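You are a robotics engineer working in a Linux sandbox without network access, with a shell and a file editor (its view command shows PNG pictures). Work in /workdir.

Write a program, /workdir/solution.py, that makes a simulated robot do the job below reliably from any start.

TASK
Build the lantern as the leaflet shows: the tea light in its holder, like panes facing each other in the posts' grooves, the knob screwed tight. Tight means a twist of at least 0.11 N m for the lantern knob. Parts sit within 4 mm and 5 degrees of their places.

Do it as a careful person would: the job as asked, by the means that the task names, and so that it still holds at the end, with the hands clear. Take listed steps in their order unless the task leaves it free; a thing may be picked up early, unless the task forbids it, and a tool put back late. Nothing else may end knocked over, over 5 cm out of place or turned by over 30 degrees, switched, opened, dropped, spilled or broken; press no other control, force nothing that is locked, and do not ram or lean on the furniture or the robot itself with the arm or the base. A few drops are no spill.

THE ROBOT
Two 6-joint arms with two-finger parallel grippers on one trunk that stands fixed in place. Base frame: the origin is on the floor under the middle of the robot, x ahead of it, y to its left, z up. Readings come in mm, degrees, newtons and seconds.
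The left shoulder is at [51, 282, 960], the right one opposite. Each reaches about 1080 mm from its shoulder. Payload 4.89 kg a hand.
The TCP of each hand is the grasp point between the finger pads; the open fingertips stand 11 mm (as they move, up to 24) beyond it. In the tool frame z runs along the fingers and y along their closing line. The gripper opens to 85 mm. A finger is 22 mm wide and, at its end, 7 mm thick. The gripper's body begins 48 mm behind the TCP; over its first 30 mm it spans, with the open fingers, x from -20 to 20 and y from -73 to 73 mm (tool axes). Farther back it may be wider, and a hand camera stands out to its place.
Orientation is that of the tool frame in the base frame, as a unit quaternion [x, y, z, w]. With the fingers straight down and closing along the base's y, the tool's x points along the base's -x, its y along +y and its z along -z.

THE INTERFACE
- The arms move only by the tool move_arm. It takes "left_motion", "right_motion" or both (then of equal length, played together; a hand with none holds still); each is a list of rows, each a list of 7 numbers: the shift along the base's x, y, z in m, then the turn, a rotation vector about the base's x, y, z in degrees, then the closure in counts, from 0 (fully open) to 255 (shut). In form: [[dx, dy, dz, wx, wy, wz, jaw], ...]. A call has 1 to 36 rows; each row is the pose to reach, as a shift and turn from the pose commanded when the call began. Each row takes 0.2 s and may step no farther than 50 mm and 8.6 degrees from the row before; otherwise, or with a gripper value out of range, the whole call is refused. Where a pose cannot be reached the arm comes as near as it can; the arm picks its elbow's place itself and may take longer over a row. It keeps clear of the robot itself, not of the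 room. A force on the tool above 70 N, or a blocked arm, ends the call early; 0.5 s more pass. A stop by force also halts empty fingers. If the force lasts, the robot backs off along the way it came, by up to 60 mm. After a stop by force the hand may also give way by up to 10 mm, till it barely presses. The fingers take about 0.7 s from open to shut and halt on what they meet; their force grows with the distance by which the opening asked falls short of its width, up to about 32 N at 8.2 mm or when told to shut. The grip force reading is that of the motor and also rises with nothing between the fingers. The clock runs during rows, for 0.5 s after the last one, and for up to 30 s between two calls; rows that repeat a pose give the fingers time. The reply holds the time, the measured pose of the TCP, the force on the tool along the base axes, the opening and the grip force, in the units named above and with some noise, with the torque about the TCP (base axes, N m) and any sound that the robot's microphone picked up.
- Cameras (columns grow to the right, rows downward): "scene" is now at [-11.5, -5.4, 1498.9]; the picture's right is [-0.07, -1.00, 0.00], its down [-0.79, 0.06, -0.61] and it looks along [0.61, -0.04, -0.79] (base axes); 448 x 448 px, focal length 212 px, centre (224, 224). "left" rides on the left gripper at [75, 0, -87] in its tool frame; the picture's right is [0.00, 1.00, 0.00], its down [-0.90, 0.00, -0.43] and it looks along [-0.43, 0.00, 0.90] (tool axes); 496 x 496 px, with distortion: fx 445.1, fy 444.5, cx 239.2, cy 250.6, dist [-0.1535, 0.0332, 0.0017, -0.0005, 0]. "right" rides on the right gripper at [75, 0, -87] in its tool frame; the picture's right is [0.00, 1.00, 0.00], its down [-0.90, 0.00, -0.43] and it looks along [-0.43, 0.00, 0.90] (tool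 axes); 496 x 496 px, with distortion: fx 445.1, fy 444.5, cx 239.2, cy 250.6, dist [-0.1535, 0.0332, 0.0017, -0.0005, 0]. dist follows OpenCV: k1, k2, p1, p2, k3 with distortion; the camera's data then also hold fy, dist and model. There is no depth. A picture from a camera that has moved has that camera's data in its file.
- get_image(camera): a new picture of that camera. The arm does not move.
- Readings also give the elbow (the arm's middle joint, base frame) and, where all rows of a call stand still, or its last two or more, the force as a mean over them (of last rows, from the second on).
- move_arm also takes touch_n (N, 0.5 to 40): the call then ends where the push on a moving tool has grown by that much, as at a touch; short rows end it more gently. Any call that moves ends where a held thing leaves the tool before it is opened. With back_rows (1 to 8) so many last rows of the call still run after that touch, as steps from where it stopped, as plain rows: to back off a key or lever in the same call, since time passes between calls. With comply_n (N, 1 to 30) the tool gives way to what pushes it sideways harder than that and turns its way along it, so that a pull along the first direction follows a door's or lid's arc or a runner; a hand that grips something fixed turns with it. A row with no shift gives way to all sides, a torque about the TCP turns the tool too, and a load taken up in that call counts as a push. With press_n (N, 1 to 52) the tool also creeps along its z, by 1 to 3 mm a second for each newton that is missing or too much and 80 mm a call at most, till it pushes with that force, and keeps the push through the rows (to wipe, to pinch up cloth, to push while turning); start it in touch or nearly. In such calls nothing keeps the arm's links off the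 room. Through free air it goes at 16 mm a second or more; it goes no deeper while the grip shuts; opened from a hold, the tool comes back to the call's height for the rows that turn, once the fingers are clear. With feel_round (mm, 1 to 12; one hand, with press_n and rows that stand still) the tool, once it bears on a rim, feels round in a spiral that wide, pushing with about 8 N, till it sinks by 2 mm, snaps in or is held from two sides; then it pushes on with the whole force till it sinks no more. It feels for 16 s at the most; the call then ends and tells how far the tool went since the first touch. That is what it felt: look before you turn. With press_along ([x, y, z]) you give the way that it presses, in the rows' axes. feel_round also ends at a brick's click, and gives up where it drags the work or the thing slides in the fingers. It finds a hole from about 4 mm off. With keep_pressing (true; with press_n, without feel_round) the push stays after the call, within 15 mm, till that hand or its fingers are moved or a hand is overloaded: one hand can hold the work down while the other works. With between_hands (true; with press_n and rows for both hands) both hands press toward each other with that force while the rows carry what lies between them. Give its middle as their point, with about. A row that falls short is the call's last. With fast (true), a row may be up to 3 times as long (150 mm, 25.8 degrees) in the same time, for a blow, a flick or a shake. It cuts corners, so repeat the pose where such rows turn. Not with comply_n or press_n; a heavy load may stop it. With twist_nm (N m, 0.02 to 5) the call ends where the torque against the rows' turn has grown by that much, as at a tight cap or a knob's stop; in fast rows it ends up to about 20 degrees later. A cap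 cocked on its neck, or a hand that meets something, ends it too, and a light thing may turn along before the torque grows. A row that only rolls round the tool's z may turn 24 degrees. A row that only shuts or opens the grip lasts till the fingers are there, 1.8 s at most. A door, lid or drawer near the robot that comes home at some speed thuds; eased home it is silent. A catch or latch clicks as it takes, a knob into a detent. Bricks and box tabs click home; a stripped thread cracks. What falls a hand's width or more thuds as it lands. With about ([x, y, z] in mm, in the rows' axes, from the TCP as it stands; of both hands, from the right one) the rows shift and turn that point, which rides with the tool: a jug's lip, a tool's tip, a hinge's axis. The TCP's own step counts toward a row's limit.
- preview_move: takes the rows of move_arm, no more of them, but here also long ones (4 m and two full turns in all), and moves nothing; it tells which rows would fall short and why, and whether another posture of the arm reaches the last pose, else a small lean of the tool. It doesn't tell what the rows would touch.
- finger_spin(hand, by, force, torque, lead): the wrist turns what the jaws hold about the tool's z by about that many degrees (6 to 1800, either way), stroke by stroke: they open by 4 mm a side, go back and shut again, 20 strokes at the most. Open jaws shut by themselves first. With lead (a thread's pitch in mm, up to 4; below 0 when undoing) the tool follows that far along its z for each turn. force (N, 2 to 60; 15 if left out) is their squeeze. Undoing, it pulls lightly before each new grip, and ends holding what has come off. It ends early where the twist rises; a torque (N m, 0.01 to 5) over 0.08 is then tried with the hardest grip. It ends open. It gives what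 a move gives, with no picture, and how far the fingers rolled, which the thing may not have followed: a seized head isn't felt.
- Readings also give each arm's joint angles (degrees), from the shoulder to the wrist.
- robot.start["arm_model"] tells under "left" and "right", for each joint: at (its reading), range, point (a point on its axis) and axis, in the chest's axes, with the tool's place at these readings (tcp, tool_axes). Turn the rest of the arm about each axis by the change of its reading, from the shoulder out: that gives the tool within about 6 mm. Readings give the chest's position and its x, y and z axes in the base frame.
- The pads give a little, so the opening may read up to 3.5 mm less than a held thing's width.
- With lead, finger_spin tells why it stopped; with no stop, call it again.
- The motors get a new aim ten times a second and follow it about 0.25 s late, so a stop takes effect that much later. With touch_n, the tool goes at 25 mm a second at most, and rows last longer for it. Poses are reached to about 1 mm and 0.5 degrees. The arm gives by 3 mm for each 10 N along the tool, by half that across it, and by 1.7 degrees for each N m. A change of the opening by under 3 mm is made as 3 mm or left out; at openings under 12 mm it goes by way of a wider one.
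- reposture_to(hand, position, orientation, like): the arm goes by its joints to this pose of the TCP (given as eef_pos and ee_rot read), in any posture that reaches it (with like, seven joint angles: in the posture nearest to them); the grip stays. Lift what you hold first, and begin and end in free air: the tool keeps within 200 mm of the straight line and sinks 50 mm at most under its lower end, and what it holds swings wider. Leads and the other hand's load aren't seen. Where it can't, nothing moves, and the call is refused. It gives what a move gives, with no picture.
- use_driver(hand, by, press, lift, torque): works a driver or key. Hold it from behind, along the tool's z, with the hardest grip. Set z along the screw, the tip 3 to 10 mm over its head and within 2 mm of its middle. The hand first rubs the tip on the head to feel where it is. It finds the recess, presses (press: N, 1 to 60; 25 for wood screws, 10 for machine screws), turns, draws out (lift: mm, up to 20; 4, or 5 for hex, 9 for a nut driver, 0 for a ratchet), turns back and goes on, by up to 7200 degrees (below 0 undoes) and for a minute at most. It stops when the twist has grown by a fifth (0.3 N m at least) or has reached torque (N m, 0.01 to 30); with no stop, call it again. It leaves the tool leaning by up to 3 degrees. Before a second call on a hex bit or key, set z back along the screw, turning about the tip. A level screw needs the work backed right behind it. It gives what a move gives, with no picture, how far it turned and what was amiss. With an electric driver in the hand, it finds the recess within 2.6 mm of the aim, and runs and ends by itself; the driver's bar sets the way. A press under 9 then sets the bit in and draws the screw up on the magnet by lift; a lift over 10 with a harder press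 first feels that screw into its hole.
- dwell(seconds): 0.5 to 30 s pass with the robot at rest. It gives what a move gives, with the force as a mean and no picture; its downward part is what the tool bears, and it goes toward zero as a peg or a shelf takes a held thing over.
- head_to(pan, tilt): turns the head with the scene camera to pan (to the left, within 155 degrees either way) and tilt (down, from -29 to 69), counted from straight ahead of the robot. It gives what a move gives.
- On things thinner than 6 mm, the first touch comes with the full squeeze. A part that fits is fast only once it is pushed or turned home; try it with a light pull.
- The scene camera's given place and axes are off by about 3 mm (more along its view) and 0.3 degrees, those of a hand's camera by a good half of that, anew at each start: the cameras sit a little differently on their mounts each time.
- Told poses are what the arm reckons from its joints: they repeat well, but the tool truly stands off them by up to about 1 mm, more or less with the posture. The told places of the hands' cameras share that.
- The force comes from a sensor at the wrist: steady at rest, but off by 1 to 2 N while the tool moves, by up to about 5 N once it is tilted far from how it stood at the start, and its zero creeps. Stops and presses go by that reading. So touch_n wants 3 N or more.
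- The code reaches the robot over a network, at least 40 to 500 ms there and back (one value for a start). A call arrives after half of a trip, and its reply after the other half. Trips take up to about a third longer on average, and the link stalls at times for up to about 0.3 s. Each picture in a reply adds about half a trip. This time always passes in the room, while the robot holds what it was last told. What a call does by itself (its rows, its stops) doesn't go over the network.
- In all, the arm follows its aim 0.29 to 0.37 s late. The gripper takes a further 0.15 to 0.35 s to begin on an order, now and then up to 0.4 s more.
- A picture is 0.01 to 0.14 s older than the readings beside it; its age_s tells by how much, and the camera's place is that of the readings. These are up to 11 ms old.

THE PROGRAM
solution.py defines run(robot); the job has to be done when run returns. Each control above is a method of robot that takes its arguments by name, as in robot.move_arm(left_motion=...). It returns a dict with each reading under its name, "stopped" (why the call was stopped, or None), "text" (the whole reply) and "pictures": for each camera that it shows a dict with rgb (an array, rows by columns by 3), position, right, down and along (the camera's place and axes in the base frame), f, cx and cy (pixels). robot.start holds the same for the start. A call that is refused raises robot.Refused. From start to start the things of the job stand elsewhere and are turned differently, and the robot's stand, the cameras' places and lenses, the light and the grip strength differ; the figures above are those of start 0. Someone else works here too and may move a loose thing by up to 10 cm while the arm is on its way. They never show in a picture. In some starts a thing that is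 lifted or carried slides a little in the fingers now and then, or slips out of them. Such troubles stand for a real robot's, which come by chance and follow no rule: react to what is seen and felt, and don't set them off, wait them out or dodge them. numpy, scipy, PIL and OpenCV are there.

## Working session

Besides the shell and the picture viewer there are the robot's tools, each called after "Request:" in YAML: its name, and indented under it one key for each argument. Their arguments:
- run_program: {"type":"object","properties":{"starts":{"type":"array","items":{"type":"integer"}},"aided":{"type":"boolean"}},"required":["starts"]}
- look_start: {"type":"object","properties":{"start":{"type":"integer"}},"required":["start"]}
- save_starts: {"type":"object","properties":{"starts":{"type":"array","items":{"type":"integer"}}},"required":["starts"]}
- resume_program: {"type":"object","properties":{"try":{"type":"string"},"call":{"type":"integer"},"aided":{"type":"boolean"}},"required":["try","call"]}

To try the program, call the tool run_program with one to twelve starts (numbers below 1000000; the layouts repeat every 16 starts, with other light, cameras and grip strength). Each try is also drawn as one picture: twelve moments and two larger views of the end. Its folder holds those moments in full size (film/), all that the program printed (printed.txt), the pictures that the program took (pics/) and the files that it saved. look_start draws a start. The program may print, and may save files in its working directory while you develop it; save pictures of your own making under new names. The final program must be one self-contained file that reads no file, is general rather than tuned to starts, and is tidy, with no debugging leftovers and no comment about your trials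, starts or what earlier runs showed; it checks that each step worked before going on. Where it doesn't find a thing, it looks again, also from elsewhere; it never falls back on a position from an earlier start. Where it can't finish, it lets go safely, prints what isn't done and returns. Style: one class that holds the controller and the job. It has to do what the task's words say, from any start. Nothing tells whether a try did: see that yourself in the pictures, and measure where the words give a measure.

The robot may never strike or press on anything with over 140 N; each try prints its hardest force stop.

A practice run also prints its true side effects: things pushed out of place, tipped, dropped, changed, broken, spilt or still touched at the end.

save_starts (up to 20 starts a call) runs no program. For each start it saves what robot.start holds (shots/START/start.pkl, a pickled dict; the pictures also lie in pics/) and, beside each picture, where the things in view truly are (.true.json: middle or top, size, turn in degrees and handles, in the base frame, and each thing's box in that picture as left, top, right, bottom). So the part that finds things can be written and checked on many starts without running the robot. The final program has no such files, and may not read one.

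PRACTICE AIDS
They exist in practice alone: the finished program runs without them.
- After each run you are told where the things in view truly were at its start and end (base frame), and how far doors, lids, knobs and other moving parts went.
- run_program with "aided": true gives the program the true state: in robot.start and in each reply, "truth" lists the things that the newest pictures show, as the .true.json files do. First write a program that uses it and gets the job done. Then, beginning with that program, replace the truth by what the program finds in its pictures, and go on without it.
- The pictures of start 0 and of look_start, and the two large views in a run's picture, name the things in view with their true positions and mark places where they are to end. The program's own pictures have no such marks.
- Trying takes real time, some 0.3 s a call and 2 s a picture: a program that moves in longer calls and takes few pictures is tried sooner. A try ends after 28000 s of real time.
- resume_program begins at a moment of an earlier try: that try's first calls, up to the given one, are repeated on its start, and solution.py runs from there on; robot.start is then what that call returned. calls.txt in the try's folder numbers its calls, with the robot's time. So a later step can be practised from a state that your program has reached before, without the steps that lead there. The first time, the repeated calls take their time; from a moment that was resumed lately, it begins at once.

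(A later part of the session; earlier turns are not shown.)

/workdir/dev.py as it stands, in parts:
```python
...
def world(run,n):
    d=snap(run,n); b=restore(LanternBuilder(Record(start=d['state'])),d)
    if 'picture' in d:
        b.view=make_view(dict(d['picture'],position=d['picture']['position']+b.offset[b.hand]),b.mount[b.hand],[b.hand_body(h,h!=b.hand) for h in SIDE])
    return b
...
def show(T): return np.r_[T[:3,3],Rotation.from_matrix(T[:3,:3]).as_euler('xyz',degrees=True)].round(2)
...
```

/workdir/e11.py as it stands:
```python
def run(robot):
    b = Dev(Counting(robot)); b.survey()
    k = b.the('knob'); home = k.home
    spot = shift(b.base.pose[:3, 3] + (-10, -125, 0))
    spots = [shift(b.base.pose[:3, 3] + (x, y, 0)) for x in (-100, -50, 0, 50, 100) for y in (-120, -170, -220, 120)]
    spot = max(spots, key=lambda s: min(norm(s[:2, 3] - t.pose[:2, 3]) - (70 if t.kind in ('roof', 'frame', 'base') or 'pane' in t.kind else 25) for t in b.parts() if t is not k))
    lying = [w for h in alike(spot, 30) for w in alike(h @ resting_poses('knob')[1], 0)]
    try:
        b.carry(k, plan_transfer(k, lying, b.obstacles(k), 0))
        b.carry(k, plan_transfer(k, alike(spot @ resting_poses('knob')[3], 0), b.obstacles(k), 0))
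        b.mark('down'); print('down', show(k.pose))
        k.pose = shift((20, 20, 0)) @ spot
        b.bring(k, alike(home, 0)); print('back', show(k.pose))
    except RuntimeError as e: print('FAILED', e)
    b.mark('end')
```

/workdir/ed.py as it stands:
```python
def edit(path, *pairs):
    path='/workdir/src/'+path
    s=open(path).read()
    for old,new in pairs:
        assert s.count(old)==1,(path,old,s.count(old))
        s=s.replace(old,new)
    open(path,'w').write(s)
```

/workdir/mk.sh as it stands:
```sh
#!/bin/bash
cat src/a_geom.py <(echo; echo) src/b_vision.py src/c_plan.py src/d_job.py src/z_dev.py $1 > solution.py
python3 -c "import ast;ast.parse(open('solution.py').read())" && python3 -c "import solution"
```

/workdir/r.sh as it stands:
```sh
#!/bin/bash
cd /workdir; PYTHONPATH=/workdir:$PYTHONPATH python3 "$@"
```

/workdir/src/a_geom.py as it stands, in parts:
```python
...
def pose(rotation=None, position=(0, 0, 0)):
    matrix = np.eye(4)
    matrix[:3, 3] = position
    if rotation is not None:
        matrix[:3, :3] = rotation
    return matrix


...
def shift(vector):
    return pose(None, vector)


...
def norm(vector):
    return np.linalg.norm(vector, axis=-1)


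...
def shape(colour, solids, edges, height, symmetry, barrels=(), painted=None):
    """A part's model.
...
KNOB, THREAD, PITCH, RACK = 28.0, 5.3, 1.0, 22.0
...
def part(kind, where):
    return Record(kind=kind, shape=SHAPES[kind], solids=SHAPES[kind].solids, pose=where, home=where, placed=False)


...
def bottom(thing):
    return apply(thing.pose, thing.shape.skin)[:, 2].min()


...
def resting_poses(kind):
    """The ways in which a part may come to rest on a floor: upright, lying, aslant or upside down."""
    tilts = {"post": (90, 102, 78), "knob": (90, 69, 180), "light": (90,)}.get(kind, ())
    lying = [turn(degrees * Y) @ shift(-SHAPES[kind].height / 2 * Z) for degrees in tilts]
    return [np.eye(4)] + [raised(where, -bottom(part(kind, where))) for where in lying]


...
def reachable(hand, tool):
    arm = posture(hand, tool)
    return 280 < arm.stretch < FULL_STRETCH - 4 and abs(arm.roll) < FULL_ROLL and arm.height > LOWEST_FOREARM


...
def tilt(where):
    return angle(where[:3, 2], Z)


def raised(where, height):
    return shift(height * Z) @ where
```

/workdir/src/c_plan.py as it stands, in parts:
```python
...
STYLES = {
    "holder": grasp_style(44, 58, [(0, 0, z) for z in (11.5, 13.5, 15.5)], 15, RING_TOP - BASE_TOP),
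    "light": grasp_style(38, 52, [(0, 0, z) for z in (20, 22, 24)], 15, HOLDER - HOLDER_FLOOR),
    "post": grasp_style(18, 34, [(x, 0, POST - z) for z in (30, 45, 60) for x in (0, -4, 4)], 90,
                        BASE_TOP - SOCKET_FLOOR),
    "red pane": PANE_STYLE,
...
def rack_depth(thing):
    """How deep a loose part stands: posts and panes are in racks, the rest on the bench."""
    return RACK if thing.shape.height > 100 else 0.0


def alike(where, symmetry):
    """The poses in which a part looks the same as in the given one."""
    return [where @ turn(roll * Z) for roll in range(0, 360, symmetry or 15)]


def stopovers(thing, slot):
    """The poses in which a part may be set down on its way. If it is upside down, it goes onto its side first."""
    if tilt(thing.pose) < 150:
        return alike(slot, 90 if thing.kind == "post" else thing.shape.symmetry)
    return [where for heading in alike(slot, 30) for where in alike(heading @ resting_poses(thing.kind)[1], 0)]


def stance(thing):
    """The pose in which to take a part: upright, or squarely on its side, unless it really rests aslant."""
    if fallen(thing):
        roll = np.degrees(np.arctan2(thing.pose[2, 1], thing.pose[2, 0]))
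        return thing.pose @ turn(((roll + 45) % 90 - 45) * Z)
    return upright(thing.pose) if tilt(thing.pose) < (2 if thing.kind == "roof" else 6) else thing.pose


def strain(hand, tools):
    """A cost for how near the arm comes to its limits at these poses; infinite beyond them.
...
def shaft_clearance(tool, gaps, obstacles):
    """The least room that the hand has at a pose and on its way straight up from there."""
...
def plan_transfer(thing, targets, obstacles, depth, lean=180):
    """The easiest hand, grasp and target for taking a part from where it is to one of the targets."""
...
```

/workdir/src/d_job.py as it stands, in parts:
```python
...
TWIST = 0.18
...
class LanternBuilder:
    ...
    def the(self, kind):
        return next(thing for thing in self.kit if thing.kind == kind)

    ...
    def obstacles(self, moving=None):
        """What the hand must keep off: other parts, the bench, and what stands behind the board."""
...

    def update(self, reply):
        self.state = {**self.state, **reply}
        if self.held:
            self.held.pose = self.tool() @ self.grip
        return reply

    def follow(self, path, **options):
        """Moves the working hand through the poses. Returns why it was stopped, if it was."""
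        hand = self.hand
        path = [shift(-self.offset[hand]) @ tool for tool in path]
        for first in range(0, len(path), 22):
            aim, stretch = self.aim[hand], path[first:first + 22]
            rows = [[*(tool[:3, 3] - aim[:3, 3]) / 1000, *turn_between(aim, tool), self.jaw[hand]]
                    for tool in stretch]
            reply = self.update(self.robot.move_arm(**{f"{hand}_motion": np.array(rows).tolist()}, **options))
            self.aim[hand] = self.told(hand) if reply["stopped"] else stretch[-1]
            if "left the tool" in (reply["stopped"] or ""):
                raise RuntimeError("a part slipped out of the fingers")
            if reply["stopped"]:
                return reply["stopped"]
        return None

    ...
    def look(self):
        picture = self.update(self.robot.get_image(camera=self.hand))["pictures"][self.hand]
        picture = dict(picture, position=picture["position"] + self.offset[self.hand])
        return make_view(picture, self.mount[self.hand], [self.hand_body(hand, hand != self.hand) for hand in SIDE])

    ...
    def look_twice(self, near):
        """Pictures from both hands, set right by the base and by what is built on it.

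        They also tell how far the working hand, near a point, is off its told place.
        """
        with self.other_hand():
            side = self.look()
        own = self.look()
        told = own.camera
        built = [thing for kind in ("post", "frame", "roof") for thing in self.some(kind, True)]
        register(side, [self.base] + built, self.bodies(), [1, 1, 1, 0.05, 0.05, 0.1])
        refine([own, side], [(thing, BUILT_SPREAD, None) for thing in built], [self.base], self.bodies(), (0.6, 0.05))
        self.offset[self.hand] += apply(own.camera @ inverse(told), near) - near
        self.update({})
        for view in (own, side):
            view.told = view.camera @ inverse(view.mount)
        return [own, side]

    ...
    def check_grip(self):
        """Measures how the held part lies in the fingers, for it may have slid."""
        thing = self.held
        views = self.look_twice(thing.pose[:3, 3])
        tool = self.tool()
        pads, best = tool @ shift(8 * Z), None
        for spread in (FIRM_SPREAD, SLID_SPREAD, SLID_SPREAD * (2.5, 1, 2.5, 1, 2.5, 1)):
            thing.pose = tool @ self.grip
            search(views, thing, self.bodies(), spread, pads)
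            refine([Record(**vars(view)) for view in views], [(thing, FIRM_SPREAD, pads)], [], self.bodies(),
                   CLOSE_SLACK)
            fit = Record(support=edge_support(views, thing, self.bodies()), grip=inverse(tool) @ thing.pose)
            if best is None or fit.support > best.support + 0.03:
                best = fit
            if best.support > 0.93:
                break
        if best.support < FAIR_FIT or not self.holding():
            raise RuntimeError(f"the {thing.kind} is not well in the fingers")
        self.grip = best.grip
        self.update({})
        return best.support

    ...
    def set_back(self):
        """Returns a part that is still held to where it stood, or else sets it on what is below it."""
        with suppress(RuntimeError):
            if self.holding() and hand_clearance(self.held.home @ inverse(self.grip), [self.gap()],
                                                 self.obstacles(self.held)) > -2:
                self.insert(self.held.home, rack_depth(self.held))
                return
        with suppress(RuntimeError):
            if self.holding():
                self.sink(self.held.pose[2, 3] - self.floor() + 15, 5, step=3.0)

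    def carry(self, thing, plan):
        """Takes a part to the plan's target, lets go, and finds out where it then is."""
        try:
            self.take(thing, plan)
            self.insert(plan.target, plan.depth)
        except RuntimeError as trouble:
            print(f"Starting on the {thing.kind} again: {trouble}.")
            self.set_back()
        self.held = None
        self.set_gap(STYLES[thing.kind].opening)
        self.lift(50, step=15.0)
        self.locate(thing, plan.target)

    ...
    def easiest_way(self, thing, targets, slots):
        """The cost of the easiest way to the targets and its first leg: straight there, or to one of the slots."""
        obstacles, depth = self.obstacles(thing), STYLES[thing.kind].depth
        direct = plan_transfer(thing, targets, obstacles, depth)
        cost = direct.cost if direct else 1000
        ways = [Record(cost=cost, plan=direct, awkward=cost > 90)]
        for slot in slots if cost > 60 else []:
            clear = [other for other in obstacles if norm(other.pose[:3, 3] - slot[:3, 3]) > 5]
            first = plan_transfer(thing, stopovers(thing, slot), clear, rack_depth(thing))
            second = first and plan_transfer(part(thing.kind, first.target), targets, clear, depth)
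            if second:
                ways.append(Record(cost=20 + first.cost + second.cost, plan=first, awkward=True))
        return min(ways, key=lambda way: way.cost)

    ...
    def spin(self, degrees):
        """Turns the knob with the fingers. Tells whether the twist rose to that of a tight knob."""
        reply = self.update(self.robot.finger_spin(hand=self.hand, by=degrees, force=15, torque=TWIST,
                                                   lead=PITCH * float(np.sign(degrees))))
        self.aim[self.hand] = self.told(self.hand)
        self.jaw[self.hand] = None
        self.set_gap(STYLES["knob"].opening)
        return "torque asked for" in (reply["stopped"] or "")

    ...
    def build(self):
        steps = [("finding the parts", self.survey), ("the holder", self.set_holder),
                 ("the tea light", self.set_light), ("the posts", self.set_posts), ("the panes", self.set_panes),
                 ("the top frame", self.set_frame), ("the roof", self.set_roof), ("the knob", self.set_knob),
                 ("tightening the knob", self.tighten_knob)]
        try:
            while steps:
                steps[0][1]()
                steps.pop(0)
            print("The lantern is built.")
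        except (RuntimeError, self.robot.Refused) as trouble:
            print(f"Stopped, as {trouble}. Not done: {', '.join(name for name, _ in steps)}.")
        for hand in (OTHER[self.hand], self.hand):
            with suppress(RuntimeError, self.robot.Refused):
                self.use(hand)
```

```bash
cd /workdir; cut -c1-200 runs/024_start95/log.txt | tail -32; cut -c1-200 runs/024_start89/log.txt | grep -E "plan|MISHAP|FOUND|placed|grip"
```

```text
[118] c50 v19 == mark take050 real 253
[118] c50 v19 plan knob right 38 [ 870.12 -128.59  801.13 -179.41   32.11 -164.69] [ 618.12 -214.18  782.92  -90.     75.   -120.  ]
[158] c54 v20 sight knob 0.93 [ 0.15  0.21 -0.32  0.53 -0.54 -0.  ]
[160] c56 v21 sight knob 0.88 [ 0.51  0.02 -0.16  0.05 -0.16 -0.01]
[164] c59 v22 sight knob 0.97 [ 0.31  0.43 -0.04  0.22 -0.3   0.  ]
[168] c61 v22 gap 27.5 26.5 [870.6, -129.2, 835.3]
[176] c65 v24 grip 0.92 [ 0.67 -1.17 -1.71 -0.32 -1.67  0.19] off [0.01 0.05 0.04] at [-27.48  -8.51   0.86   0.83  -1.57  -0.07]
[178] c68 v26 grip 0.9 [-0.53 -0.12  0.03 -0.03  0.12  0.11] off [-0.17 -0.07 -0.01] at [-11.46  -3.5    0.06  -0.01  -0.07  -0.26]
[183] c70 v26 tap from [-0.29  0.27  4.03] to [-0.09 -0.03  0.23] [-1.5, -0.2, 0.0]
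[183] c72 v28 grip 0.9 [ 0.37  0.16  0.01 -0.24 -0.24  0.06] off [ 0.2  -0.17 -0.15] at [-0.32  0.06  0.    0.15 -0.16 -0.16]
[187] c76 v30 placed knob 0.94 [ 1.52 -5.2  -0.21 -0.11 -0.3  -0.22]
[187] c76 v30 == mark take076 real 338
[187] c76 v30 plan knob right 138 [ 621.58 -217.73  797.76 -162.52   29.1   158.83] [ 630.24 -221.18  796.92 -180.      0.    105.  ]
[198] c79 v31 sight knob 0.96 [ 0.85 -0.08 -0.52 -2.29 -0.3  -2.1 ]
[200] c81 v32 sight knob 0.99 [-0.22 -0.33  0.08  0.15 -1.08  0.22]
[204] c84 v33 sight knob 0.97 [ 0.25  0.14  0.11  1.23 -2.48  1.09]
[208] c86 v33 gap 27.5 27.2 [620.1, -221.6, 832.9]
[216] c90 v35 grip 0.92 [ 0.36 -0.74 -1.92 -0.02  0.38  0.13] off [ 0.34 -0.05  0.3 ] at [ -2.07  -0.08 -29.49   0.07   0.28   0.37]
[218] c93 v37 grip 0.95 [-0.09  0.15 -0.07  0.04 -0.3   0.21] off [-0.16 -0.18  0.01] at [ -0.05   0.36 -11.41  -0.04  -0.43   0.46]
[222] c95 v37 tap from [-0.06 -0.01  3.63] to [ 0.14 -0.21  0.03] [-0.4, 0.0, -1.0]
[222] c97 v39 grip 0.95 [ 0.37  0.09  0.21 -0.05  0.03  0.05] off [ 0.08 -0.18 -0.02] at [-0.07  0.21 -0.22 -0.05  0.08  0.42]
[225] c101 v41 placed knob 0.97 [-0.21  0.18 -0.07  0.05  0.01  0.46]
[225] c101 v41 == mark down real 401
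[225] c101 v41 == mark take101 real 402
[225] c101 v41 plan knob right 5 [ 650.24 -201.18  803.81 -180.      0.   -165.  ] [ 879.4  -126.39  768.99    0.      0.      0.  ]
[236] c104 v42 sight knob 0.12 [0. 0. 0. 0. 0. 0.]
[236] c104 v42 gap 43.5 0.0 [650.2, -200.5, 876.7]
[236] c104 v42 MISHAP RuntimeError: the knob is not where it was 43.5 [650.2, -200.5, 876.7]
[236] c104 v42 == mark mishap104 real 413
[244] c110 v44 FOUND knob [ 631.   -221.93  797.04  179.31    0.65  119.64] moved [-19.25 -20.75  28.11]
[244] c110 v44 placed knob 0.95 [-248.41  -95.53   28.05  179.31    0.65  119.64]
[244] c110 v44 == mark end real 431
[111] c48 v19 plan knob right 38 [ 789.75  -44.21  801.4   179.66   31.97 -165.18] [ 567.12 -161.53  783.23  -90.     75.   -120.  ]
[168] c63 v24 grip 0.9 [ 0.86  0.87 -0.41  0.08 -0.67 -0.1 ] off [-0.52  0.43  0.32] at [-27.86  -7.    -0.3    0.03  -0.42   0.15]
[170] c66 v26 grip 0.9 [ 0.23 -0.17  0.12  0.06 -0.17  0.02] off [-0.23 -0.12 -0.05] at [-10.77  -3.57  -0.31  -0.01  -0.24  -0.15]
[174] c70 v28 grip 0.89 [ 0.03  0.31 -0.07 -0.15  0.18  0.04] off [-0.18 -0.01  0.01] at [-0.36 -0.13  0.19  0.09 -0.03 -0.1 ]
[178] c74 v30 placed knob 0.88 [ 1.35 -5.67  0.08 -0.07 -0.48  0.38]
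[178] c74 v30 plan knob right 138 [ 570.51 -165.68  798.42 -163.16   29.38  158.52] [ 579.25 -168.53  797.23 -180.      0.    105.  ]
[207] c88 v35 grip 0.94 [ 0.01 -0.24 -0.2   0.02 -0.46 -0.13] off [-0.51 -0.11  0.16] at [ -0.01  -0.68 -28.17  -0.26  -0.22   0.07]
[208] c91 v37 grip None [ 0. -0. -0. -0.  0.  0.] off [ 0.09 -0.13  0.15] at [ -0.09   0.43 -15.49  -0.33   0.36   0.07]
[208] c91 v37 MISHAP RuntimeError: the knob is not well in the fingers 17.6 [585.5, -184.5, 807.3]
[213] c95 v39 placed knob 0.86 [-0.49  0.79 -0.13  0.13  0.17 -0.27]
[213] c95 v39 plan knob right 0 [ 599.25 -148.53  804.12 -180.      0.   -165.  ] [798.84 -41.61 769.23   0.     0.    -0.  ]
[223] c98 v40 MISHAP RuntimeError: the knob is not where it was 43.6 [600.1, -148.9, 876.1]
[231] c104 v42 FOUND knob [ 579.25 -168.73  797.53  179.44   -1.78   28.57] moved [-20.  -20.2  28.3]
[231] c104 v42 placed knob 0.88 [-219.6  -127.13   28.3   179.44   -1.78   28.57]
```

```bash
cd /workdir; cat > tmp/q12.py <<'E'
from dev import *
for run in ('024_start95','024_start89'):
    b=world(run,'end'); k=b.the('knob'); ob=b.obstacles(k); print(show(k.pose),show(stance(k)),show(k.home))
    t=time.time(); st=stopovers(k,k.home); f=plan_transfer(k,st,ob,0); print(f and (f.cost,f.hand,show(stance(k)@f.grasp),show(f.target@f.grasp)),time.time()-t)
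    n=0
    for g in STYLES['knob'].grasps:
        tool=stance(k)@g.tool
        if abs(g.lean)>100 and reachable('right',tool):
            c=shaft_clearance(tool,(44,28),ob)
            if c>-1: print(g.lean,g.cost,round(c,1),round(strain('right',[tool,raised(tool,45)])),end=' | ')
    print()
    if f: s=plan_transfer(part('knob',f.target),alike(k.home,0),ob,0); print(s and s.cost)
E
./r.sh tmp/q12.py
```

```text
[ 631.   -221.93  797.04  179.31    0.65  119.64] [ 631.   -221.93  797.04  179.05    0.     76.38] [ 879.4  -126.39  768.99    0.      0.      0.  ]
(np.float64(139.3119098608342), 'right', array([ 644.67, -229.37,  792.23,  179.52,  -59.08,  151.79]), array([ 870.46, -126.39,  798.47, -180.  ,   30.  , -180.  ])) 1.8237268924713135
140 140 -0.9 3 | -140 220.0 -0.9 4 | 140 140 -0.9 4 | 140 140 -0.9 9 | 140 140 -0.8 16 | -140 220.0 -0.7 6 | 140 140 -0.8 19 | 140 140 -0.6 18 | -140 220.0 -0.5 6 | 140 140 -0.7 12 | -140 220.0 -0.5 5 | 140 140 -0.8 4 | -140 220.0 -0.6 5 | 140 140 -0.8 3 | -140 220.0 -0.7 5 | 140 140 -0.9 3 | -140 220.0 -0.8 4 | 140 140 -0.9 2 | -140 220.0 -0.9 4 | 140 140 -0.9 2 | -140 220.0 -0.9 3 | 140 140 -0.9 1 | -140 220.0 -0.9 2 | 140 140 -0.8 1 | -140 220.0 -0.9 6 | 140 140 -0.7 0 | -140 220.0 -0.8 11 | 140 140 -0.6 0 | -140 220.0 -0.8 14 | 140 140 -0.5 0 | -140 220.0 -0.7 15 | 140 140 -0.5 0 | -140 220.0 -0.6 13 | 140 140 -0.5 1 | -140 220.0 -0.7 9 | 140 140 -0.6 1 | -140 220.0 -0.8 2 | 140 140 -0.7 1 | -140 220.0 -0.8 3 | 140 140 -0.8 2 | -140 220.0 -0.8 3 | 140 140 -0.9 2 | -140 220.0 -0.9 4 | 120 124 -0.8 12 | 132 136 1.6 3 | 140 144 2.1 3 | -140 224.0 2.1 4 | 120 124 -0.1 35 | 132 136 1.6 11 | 140 144 2.1 4 | -140 224.0 0.6 5 | 132 136 1.6 24 | 140 144 2.1 7 | -140 224.0 0.8 5 | 132 136 1.7 32 | 140 144 2.2 14 | -140 224.0 2.3 6 |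 132 136 1.7 36 | 140 144 2.2 18 | 132 136 1.9 34 | 140 144 2.4 16 | -140 224.0 2.5 6 | 132 136 1.8 28 | 140 144 2.3 11 | -132 212.0 1.9 5 | -140 224.0 2.5 5 | 120 124 1.4 45 | 132 136 1.7 18 | 140 144 2.2 4 | -140 224.0 2.4 5 | 120 124 1.4 24 | 132 136 1.7 3 | 140 144 2.2 3 | -140 224.0 2.3 5 | 132 136 1.6 3 | 140 144 2.1 3 | -132 212.0 1.7 4 | -140 224.0 2.2 4 | 132 136 1.6 2 | 140 144 2.1 2 | -132 212.0 0.9 4 | -140 224.0 2.1 4 | 132 136 1.6 1 | 140 144 2.1 2 | -140 224.0 2.1 3 | 132 136 1.6 1 | 140 144 2.1 1 | -132 212.0 1.6 9 | -140 224.0 2.1 2 | 132 136 1.7 1 | 140 144 2.2 1 | -132 212.0 1.6 21 | -140 224.0 2.1 4 | 132 136 1.7 0 | 140 144 2.3 0 | -132 212.0 1.7 27 | -140 224.0 2.2 10 | 132 136 1.8 0 | 140 144 2.4 0 | -132 212.0 1.7 30 | -140 224.0 2.2 13 | 132 136 1.5 0 | 140 144 2.5 0 | -132 212.0 1.8 31 | -140 224.0 2.3 13 | 132 136 1.5 0 | 140 144 2.5 0 | -132 212.0 1.9 29 | -140 224.0 2.4 12 | 120 124 1.5 0 | 132 136 1.9 1 | 140 144 2.5 1 | -132 212.0 1.8 24 | -140 224.0 2.3 7 | 120 124 1.2 1 | 132 136 1.8 1 | 140 144 2.4 1 | -132 212.0 1.7 15 | -140 224.0 2.2 2 | 120 124 1.0 1 | 132 136 1.7 1 | 140 144 2.3 1 | -132 212.0 1.7 3 | -140 224.0 2.2 3 | 120 124 1.3 1 | 132 136 1.7 2 | 140 144 2.2 2 | -132 212.0 1.6 3 | -140 224.0 2.2 3 | 120 124 -0.5 2 | 132 136 1.6 2 | 140 144 2.1 2 | -132 212.0 1.6 4 | -140 224.0 2.1 4 | 
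None
[ 579.25 -168.73  797.53  179.44   -1.78   28.57] [ 579.25 -168.73  797.53  180.     -1.86   11.03] [798.84 -41.61 769.23   0.     0.    -0.  ]
(np.float64(140.163242989817), 'right', array([ 592.25, -177.36,  792.83,  177.47,  -58.66,  148.21]), array([ 791.1 ,  -46.08,  798.72, -180.  ,   30.  , -150.  ])) 2.1912038326263428
140 140 -0.7 20 | 140 140 -0.8 15 | -140 220.0 -0.6 5 | 140 140 -1.0 7 | -140 220.0 -0.7 5 | -140 220.0 -0.9 5 | -140 220.0 -1.0 4 | 140 140 -1.0 2 | 140 140 -0.9 1 | 140 140 -0.7 1 | -140 220.0 -1.0 5 | 140 140 -0.6 1 | -140 220.0 -0.8 12 | 132 132 -1.0 0 | 140 140 -0.4 0 | -140 220.0 -0.7 16 | 132 132 -0.8 0 | 140 140 -0.2 0 | -132 208.0 -1.0 34 | -140 220.0 -0.5 16 | 132 132 -1.0 0 | 140 140 -0.4 0 | -140 220.0 -0.7 15 | 140 140 -0.6 1 | -140 220.0 -0.8 11 | 140 140 -0.7 1 | -140 220.0 -0.9 4 | 140 140 -0.9 1 | -140 220.0 -1.0 2 | 140 140 -1.0 2 | -140 220.0 -1.0 4 | -140 220.0 -0.9 4 | -140 220.0 -0.8 5 | 140 140 -1.0 8 | -140 220.0 -0.7 5 | 140 140 -0.8 16 | -140 220.0 -0.5 5 | 140 140 -0.7 21 | 132 136 1.8 36 | 140 144 2.3 19 | 132 136 1.7 31 | 140 144 2.2 14 | -132 212.0 1.2 5 | -140 224.0 2.4 5 | 132 136 1.6 21 | 140 144 2.0 5 | -132 212.0 1.7 5 | -140 224.0 2.3 5 | 120 124 1.2 29 | 132 136 1.5 7 | 140 144 2.0 4 | -140 224.0 2.1 5 | 120 124 1.1 5 | 132 136 1.4 3 | 140 144 1.9 3 | -140 224.0 2.0 4 | 120 124 -0.7 2 | 132 136 1.4 2 | 140 144 1.9 2 | -132 212.0 1.4 4 | -140 224.0 1.9 4 | 132 136 1.5 2 | 140 144 2.0 2 | -140 224.0 1.9 3 | 132 136 1.6 1 | 140 144 2.1 1 | -140 224.0 2.0 2 | 132 136 1.7 1 | 140 144 2.3 1 | -132 212.0 1.6 20 | -140 224.0 2.0 4 | 132 136 1.9 0 | 140 144 2.4 1 | -132 212.0 1.7 28 | -140 224.0 2.2 11 | 132 136 2.0 0 | 140 144 2.6 0 | -132 212.0 1.8 32 | -140 224.0 2.3 14 | 120 124 -0.8 0 | 132 136 2.2 0 | 140 144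 2.8 0 | -132 212.0 2.0 33 | -140 224.0 2.5 15 | 132 136 2.0 0 | 140 144 2.6 0 | -132 212.0 1.9 32 | -140 224.0 2.3 14 | 132 136 1.9 1 | 140 144 2.4 1 | -132 212.0 1.7 27 | -140 224.0 2.2 10 | 120 124 1.3 1 | 132 136 1.7 1 | 140 144 2.3 1 | -132 212.0 1.6 19 | -140 224.0 2.1 3 | 120 124 1.1 1 | 132 136 1.6 1 | 140 144 2.1 1 | -132 212.0 1.5 6 | -140 224.0 2.0 2 | 120 124 1.0 1 | 132 136 1.5 2 | 140 144 2.0 2 | -132 212.0 1.5 3 | -140 224.0 2.0 3 | 120 124 1.1 2 | 132 136 1.4 2 | 140 144 1.9 2 | -132 212.0 1.5 4 | -140 224.0 2.0 4 | 132 136 1.4 3 | 140 144 1.9 3 | -132 212.0 -0.1 4 | -140 224.0 2.1 4 | 132 136 1.5 8 | 140 144 2.0 4 | -140 224.0 2.2 5 | 132 136 1.6 22 | 140 144 2.0 6 | -140 224.0 2.3 5 | 132 136 1.7 32 | 140 144 2.2 14 | -140 224.0 2.5 5 | 132 136 1.8 37 | 140 144 2.3 19 | 
None
```

```bash
cd /workdir; python3 - <<'E'
from ed import edit
edit('c_plan.py',
('''def stopovers(thing, slot):
    """The poses in which a part may be set down on its way. If it is upside down, it goes onto its side first."""
    if tilt(thing.pose) < 150:
        return alike(slot, 90 if thing.kind == "post" else thing.shape.symmetry)
    return [where for heading in alike(slot, 30) for where in alike(heading @ resting_poses(thing.kind)[1], 0)]
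''','''def stopovers(thing, slots):
    """The places (each a list of poses) for setting a part down on its way; on its side if it is upside down."""
    if tilt(thing.pose) < 150:
        return [alike(slot, 90 if thing.kind == "post" else thing.shape.symmetry) for slot in slots]
    spots = slots + [shift(np.r_[thing.pose[:2, 3], bottom(thing)])]
    return [alike(heading @ resting_poses(thing.kind)[1], 0) for spot in spots for heading in alike(spot, 45)]
'''))
edit('d_job.py',
('''        for slot in slots if cost > 60 else []:
            clear = [other for other in obstacles if norm(other.pose[:3, 3] - slot[:3, 3]) > 5]
            first = plan_transfer(thing, stopovers(thing, slot), clear, rack_depth(thing))
''','''        for stop in stopovers(thing, slots) if cost > 60 else []:
            clear = [other for other in obstacles if norm(other.pose[:3, 3] - stop[0][:3, 3]) > 5]
            first = plan_transfer(thing, stop, clear, rack_depth(thing))
'''))
E
cat > tmp/q12.py <<'E'
from dev import *
for run in ('024_start95','024_start89'):
    b=world(run,'end'); k=b.the('knob'); ob=b.obstacles(k)
    t=time.time(); w=b.easiest_way(k,alike(k.home,0),[k.home]); f=w.plan
    print(w.cost,f and (f.cost,f.hand,show(stance(k)@f.grasp),show(f.target@f.grasp)),time.time()-t)
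E
./r.sh tmp/q12.py; sed -i 's/^    try:$/    try:\n        b.bring(k, alike(spot, 0))/' e11.py; ./mk.sh e11.py
```

```text
208.500719296975 (np.float64(140.86439592009515), 'right', array([ 644.67, -229.37,  792.23,  179.52,  -59.08,  151.79]), array([ 624.67, -215.61,  798.39, -180.  ,   30.  ,  135.  ])) 46.82783770561218
209.3669684981771 (np.float64(141.71420083881685), 'right', array([ 592.25, -177.36,  792.83,  177.47,  -58.66,  148.21]), array([ 572.93, -162.41,  798.74, -180.  ,   30.  ,  135.  ])) 46.748581647872925
```

Request:
run_program:
  starts: [95,89,94]

```text
start 95: the program ran to its end; ended at 399 s after 188 calls; force stops 0; side effects: none; picture: runs/025_start95/film.png
truly, at the start (base frame, mm): tea light holder middle [618.0, -19.0, 776.0], turned 30.0 degrees; battery tea light middle [745.0, -235.0, 790.0], turned -90.0 degrees; lantern post middle [655.0, 55.0, 836.0], turned 0.0 degrees; lantern post middle [655.0, 110.0, 836.0], turned -90.0 degrees; lantern post middle [655.0, 165.0, 836.0], turned -180.0 degrees; lantern post middle [655.0, 220.0, 836.0], turned -90.0 degrees; berry pane middle [766.0, 235.0, 821.0], turned -90.0 degrees; blue flower pane middle [766.0, 100.0, 821.0], turned -90.0 degrees; berry pane middle [826.0, 100.0, 821.0], turned -90.0 degrees; blue flower pane middle [826.0, 235.0, 821.0], turned -90.0 degrees; lantern top frame middle [657.0, -355.0, 777.0], turned -90.0 degrees; lantern roof middle [895.0, -292.0, 803.0], turned -76.0 degrees; lantern knob middle [879.0, -125.0, 783.0], turned 75.0 degrees; lantern base middle [730.0, -100.0, 783.0], turned -90.0 degrees; lantern work board middle [735.0, -100.0, 775.0], turned -90.0 degrees
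truly, at the end (base frame, mm): tea light holder middle [618.0, -19.0, 776.0], turned 30.0 degrees; battery tea light middle [745.0, -235.0, 790.0], turned -90.0 degrees; lantern post middle [655.0, 55.0, 836.0], turned 0.0 degrees; lantern post middle [655.0, 110.0, 836.0], turned -90.0 degrees; lantern post middle [655.0, 165.0, 836.0], turned -180.0 degrees; blue flower pane middle [766.0, 100.0, 821.0], turned -90.0 degrees; berry pane middle [826.0, 100.0, 821.0], turned -90.0 degrees; lantern top frame middle [657.0, -355.0, 777.0], turned -90.0 degrees; lantern roof middle [895.0, -292.0, 803.0], turned -76.0 degrees; lantern knob middle [878.0, -126.0, 783.0], turned 101.0 degrees; lantern base middle [730.0, -100.0, 783.0], turned -90.0 degrees; lantern work board middle [735.0, -100.0, 775.0], turned -90.0 degrees; lantern leaflet middle [1033.0, 26.0, 893.0], turned -95.0 degrees; drying box door middle [1101.0, -376.0, 887.0], turned to 0.0 degrees (shut 0.0, open 110.0)
truly, parts that move: drying box door turns from 0 (shut) to 110 (open) degrees: 0 at the start, 0 to 0 on the way, 0 at the end
solution.py:1322: UserWarning: Gimbal lock detected. Setting third angle to zero since it is not possible to uniquely determine all angles.
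  self.take(thing, plan)
down [ 630.24 -220.97  796.89 -179.91   -0.03  105.61]
Starting on the knob again: the knob is not where it was.
back [ 879.56 -126.92  768.4    -0.07    0.86 -164.72]

start 89: the program ran to its end; ended at 334 s after 161 calls; force stops 0; side effects: none; picture: runs/025_start89/film.png
truly, at the start (base frame, mm): tea light holder middle [660.0, 60.0, 776.0], turned 77.0 degrees; battery tea light middle [695.0, -185.0, 790.0], turned -90.0 degrees; lantern post middle [605.0, 105.0, 836.0], turned 0.0 degrees; lantern post middle [605.0, 160.0, 836.0], turned -90.0 degrees; lantern post middle [605.0, 215.0, 836.0], turned 180.0 degrees; lantern post middle [605.0, 270.0, 836.0], turned -90.0 degrees; berry pane middle [716.0, 285.0, 821.0], turned -90.0 degrees; blue flower pane middle [716.0, 150.0, 821.0], turned -90.0 degrees; berry pane middle [776.0, 150.0, 821.0], turned -90.0 degrees; blue flower pane middle [776.0, 285.0, 821.0], turned -90.0 degrees; lantern top frame middle [607.0, -305.0, 777.0], turned -90.0 degrees; lantern roof middle [869.0, -247.0, 800.0], turned -79.0 degrees; lantern knob middle [799.0, -43.0, 783.0], turned -141.0 degrees; lantern base middle [680.0, -50.0, 783.0], turned -90.0 degrees; lantern work board middle [685.0, -50.0, 775.0], turned -90.0 degrees
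truly, at the end (base frame, mm): tea light holder middle [660.0, 60.0, 776.0], turned 77.0 degrees; battery tea light middle [695.0, -185.0, 790.0], turned -90.0 degrees; lantern post middle [605.0, 105.0, 836.0], turned 0.0 degrees; lantern post middle [605.0, 160.0, 836.0], turned -90.0 degrees; lantern post middle [605.0, 215.0, 836.0], turned 180.0 degrees; lantern post middle [605.0, 270.0, 836.0], turned -90.0 degrees; berry pane middle [716.0, 285.0, 821.0], turned -90.0 degrees; blue flower pane middle [716.0, 150.0, 821.0], turned -90.0 degrees; berry pane middle [776.0, 150.0, 821.0], turned -90.0 degrees; lantern top frame middle [607.0, -305.0, 777.0], turned -90.0 degrees; lantern roof middle [869.0, -247.0, 800.0], turned -79.0 degrees; lantern knob middle [800.0, -43.0, 783.0], turned -109.0 degrees; lantern base middle [680.0, -50.0, 783.0], turned -90.0 degrees; lantern work board middle [685.0, -50.0, 775.0], turned -90.0 degrees; lantern leaflet middle [988.0, 70.0, 893.0], turned -88.0 degrees; drying box door middle [1051.0, -326.0, 887.0], turned to 0.0 degrees (shut 0.0, open 110.0)
truly, parts that move: drying box door turns from 0 (shut) to 110 (open) degrees: 0 at the start, 0 to 0 on the way, 0 at the end
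Starting on the knob again: the knob is not where it was.
Starting on the knob again: the knob is not where it was.
down [ 562.85 -168.08  782.61   51.     86.43   20.82]
Starting on the knob again: the knob is not where it was.
back [799.58 -41.68 769.16  -0.04  -1.13  15.15]

start 94: the program ran to its end; ended at 433 s after 191 calls; force stops 0; side effects: none; picture: runs/025_start94/film.png
truly, at the start (base frame, mm): tea light holder middle [599.0, -43.0, 776.0], turned -93.0 degrees; battery tea light middle [745.0, -235.0, 790.0], turned -90.0 degrees; lantern post middle [655.0, 55.0, 836.0], turned 0.0 degrees; lantern post middle [655.0, 110.0, 836.0], turned -90.0 degrees; lantern post middle [655.0, 165.0, 836.0], turned 180.0 degrees; lantern post middle [655.0, 220.0, 836.0], turned -90.0 degrees; berry pane middle [766.0, 235.0, 821.0], turned -90.0 degrees; blue flower pane middle [766.0, 100.0, 821.0], turned -90.0 degrees; berry pane middle [826.0, 100.0, 821.0], turned -90.0 degrees; blue flower pane middle [826.0, 235.0, 821.0], turned -90.0 degrees; lantern top frame middle [657.0, -355.0, 777.0], turned -90.0 degrees; lantern roof middle [965.0, -340.0, 794.0], turned 50.0 degrees; lantern knob middle [858.0, -125.0, 783.0], turned -79.0 degrees; lantern base middle [730.0, -100.0, 783.0], turned -90.0 degrees; 34 mm flat brush middle [778.0, 602.0, 774.0], turned -155.0 degrees; lantern work board middle [735.0, -100.0, 775.0], turned -90.0 degrees
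truly, at the end (base frame, mm): tea light holder middle [599.0, -43.0, 776.0], turned -93.0 degrees; battery tea light middle [745.0, -235.0, 790.0], turned -90.0 degrees; lantern post middle [655.0, 55.0, 836.0], turned 0.0 degrees; lantern post middle [655.0, 110.0, 836.0], turned -90.0 degrees; lantern post middle [655.0, 165.0, 836.0], turned 180.0 degrees; lantern post middle [655.0, 220.0, 836.0], turned -90.0 degrees; berry pane middle [766.0, 235.0, 821.0], turned -90.0 degrees; blue flower pane middle [766.0, 100.0, 821.0], turned -90.0 degrees; berry pane middle [826.0, 100.0, 821.0], turned -90.0 degrees; lantern top frame middle [657.0, -355.0, 777.0], turned -90.0 degrees; lantern roof middle [965.0, -340.0, 794.0], turned 50.0 degrees; lantern knob middle [858.0, -126.0, 783.0], turned 45.0 degrees; lantern base middle [730.0, -100.0, 783.0], turned -90.0 degrees; lantern work board middle [735.0, -100.0, 775.0], turned -90.0 degrees; lantern leaflet middle [1026.0, 36.0, 893.0], turned -92.0 degrees; drying box door middle [1101.0, -376.0, 887.0], turned to 0.0 degrees (shut 0.0, open 110.0)
truly, parts that move: drying box door turns from 0 (shut) to 110 (open) degrees: 0 at the start, 0 to 0 on the way, 0 at the end
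solution.py:1322: UserWarning: Gimbal lock detected. Setting third angle to zero since it is not possible to uniquely determine all angles.
  self.take(thing, plan)
down [ 628.92 -221.25  797.12 -179.98   -0.02  104.92]
Starting on the knob again: the knob is not where it was.
back [ 857.87 -126.62  768.42    0.66   -0.14  -75.  ]
```

```bash
cd /workdir; grep -n "update(\|Refused" src/*.py; python3 - <<'E'
from ed import edit
edit('d_job.py',
('''    def update(self, reply):
        self.state = {**self.state, **reply}
        if self.held:
            self.held.pose = self.tool() @ self.grip
        return reply
''','''    def track_held(self):
        if self.held:
            self.held.pose = self.tool() @ self.grip

    def call(self, control, **arguments):
        """Runs one of the robot's controls and takes in its readings."""
        try:
            reply = control(**arguments)
        except self.robot.Refused as refusal:
            raise RuntimeError(f"the robot refused a call ({refusal})") from refusal
        self.state = {**self.state, **reply}
        self.track_held()
        return reply
'''),
('''self.update(self.robot.move_arm(**{f"{hand}_motion": np.array(rows).tolist()}, **options))''','''self.call(self.robot.move_arm, **{f"{hand}_motion": np.array(rows).tolist()}, **options)'''),
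('''self.update(self.robot.get_image(camera=self.hand))''','''self.call(self.robot.get_image, camera=self.hand)'''),
('''near) - near
        self.update({})''','''near) - near
        self.track_held()'''),
('''        self.grip = best.grip
        self.update({})''','''        self.grip = best.grip
        self.track_held()'''),
('''        reply = self.update(self.robot.finger_spin(hand=self.hand, by=degrees, force=15, torque=TWIST,
                                                   lead=PITCH * float(np.sign(degrees))))''','''        reply = self.call(self.robot.finger_spin, hand=self.hand, by=degrees, force=15, torque=TWIST,
                          lead=PITCH * float(np.sign(degrees)))'''),
('except (RuntimeError, self.robot.Refused) as trouble:','except RuntimeError as trouble:'),
('with suppress(RuntimeError, self.robot.Refused):','with suppress(RuntimeError):'))
E
./mk.sh e6.py; awk 'length>120{print FILENAME": "FNR}' src/[abcd]_*.py; python3 -m pyflakes --version 2>/dev/null; time ./r.sh t5.py 7 13 2>&1 | tail -30 | cut -c1-200
```

```text
src/d_job.py:82:    def update(self, reply):
src/d_job.py:96:            reply = self.update(self.robot.move_arm(**{f"{hand}_motion": np.array(rows).tolist()}, **options))
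src/d_job.py:159:        picture = self.update(self.robot.get_image(camera=self.hand))["pictures"][self.hand]
src/d_job.py:199:        self.update({})
src/d_job.py:380:        self.update({})
src/d_job.py:561:        reply = self.update(self.robot.finger_spin(hand=self.hand, by=degrees, force=15, torque=TWIST,
src/d_job.py:606:        except (RuntimeError, self.robot.Refused) as trouble:
src/d_job.py:609:            with suppress(RuntimeError, self.robot.Refused):
src/z_dev.py:10:    def __init__(self, robot, count=0): self.r = robot; self.count = count; self.start = robot.start; self.Refused = robot.Refused
7 26 hold:l0(5,732) ligh:l0(3,735) knob*:l24(31,769) post:r0(20,785) post:l0(10,772) post:l0(5,737) post:l0(1,685) red :l16(30,787) blue:l0(8,760) blue:l8(19,774) red :l0(6,742) fram:r0(16,714) roof:r
13 24 hold:r0(5,732) ligh:l0(7,762) knob*:r16(20,764) post:r0(20,785) post:l0(10,772) post:l0(5,737) post:l0(1,685) red :l16(30,787) blue:l0(8,760) blue:l8(19,774) red :l0(6,742) fram:r0(16,714) roof:
real	0m50.326s
user	0m50.343s
sys	0m0.082s
```

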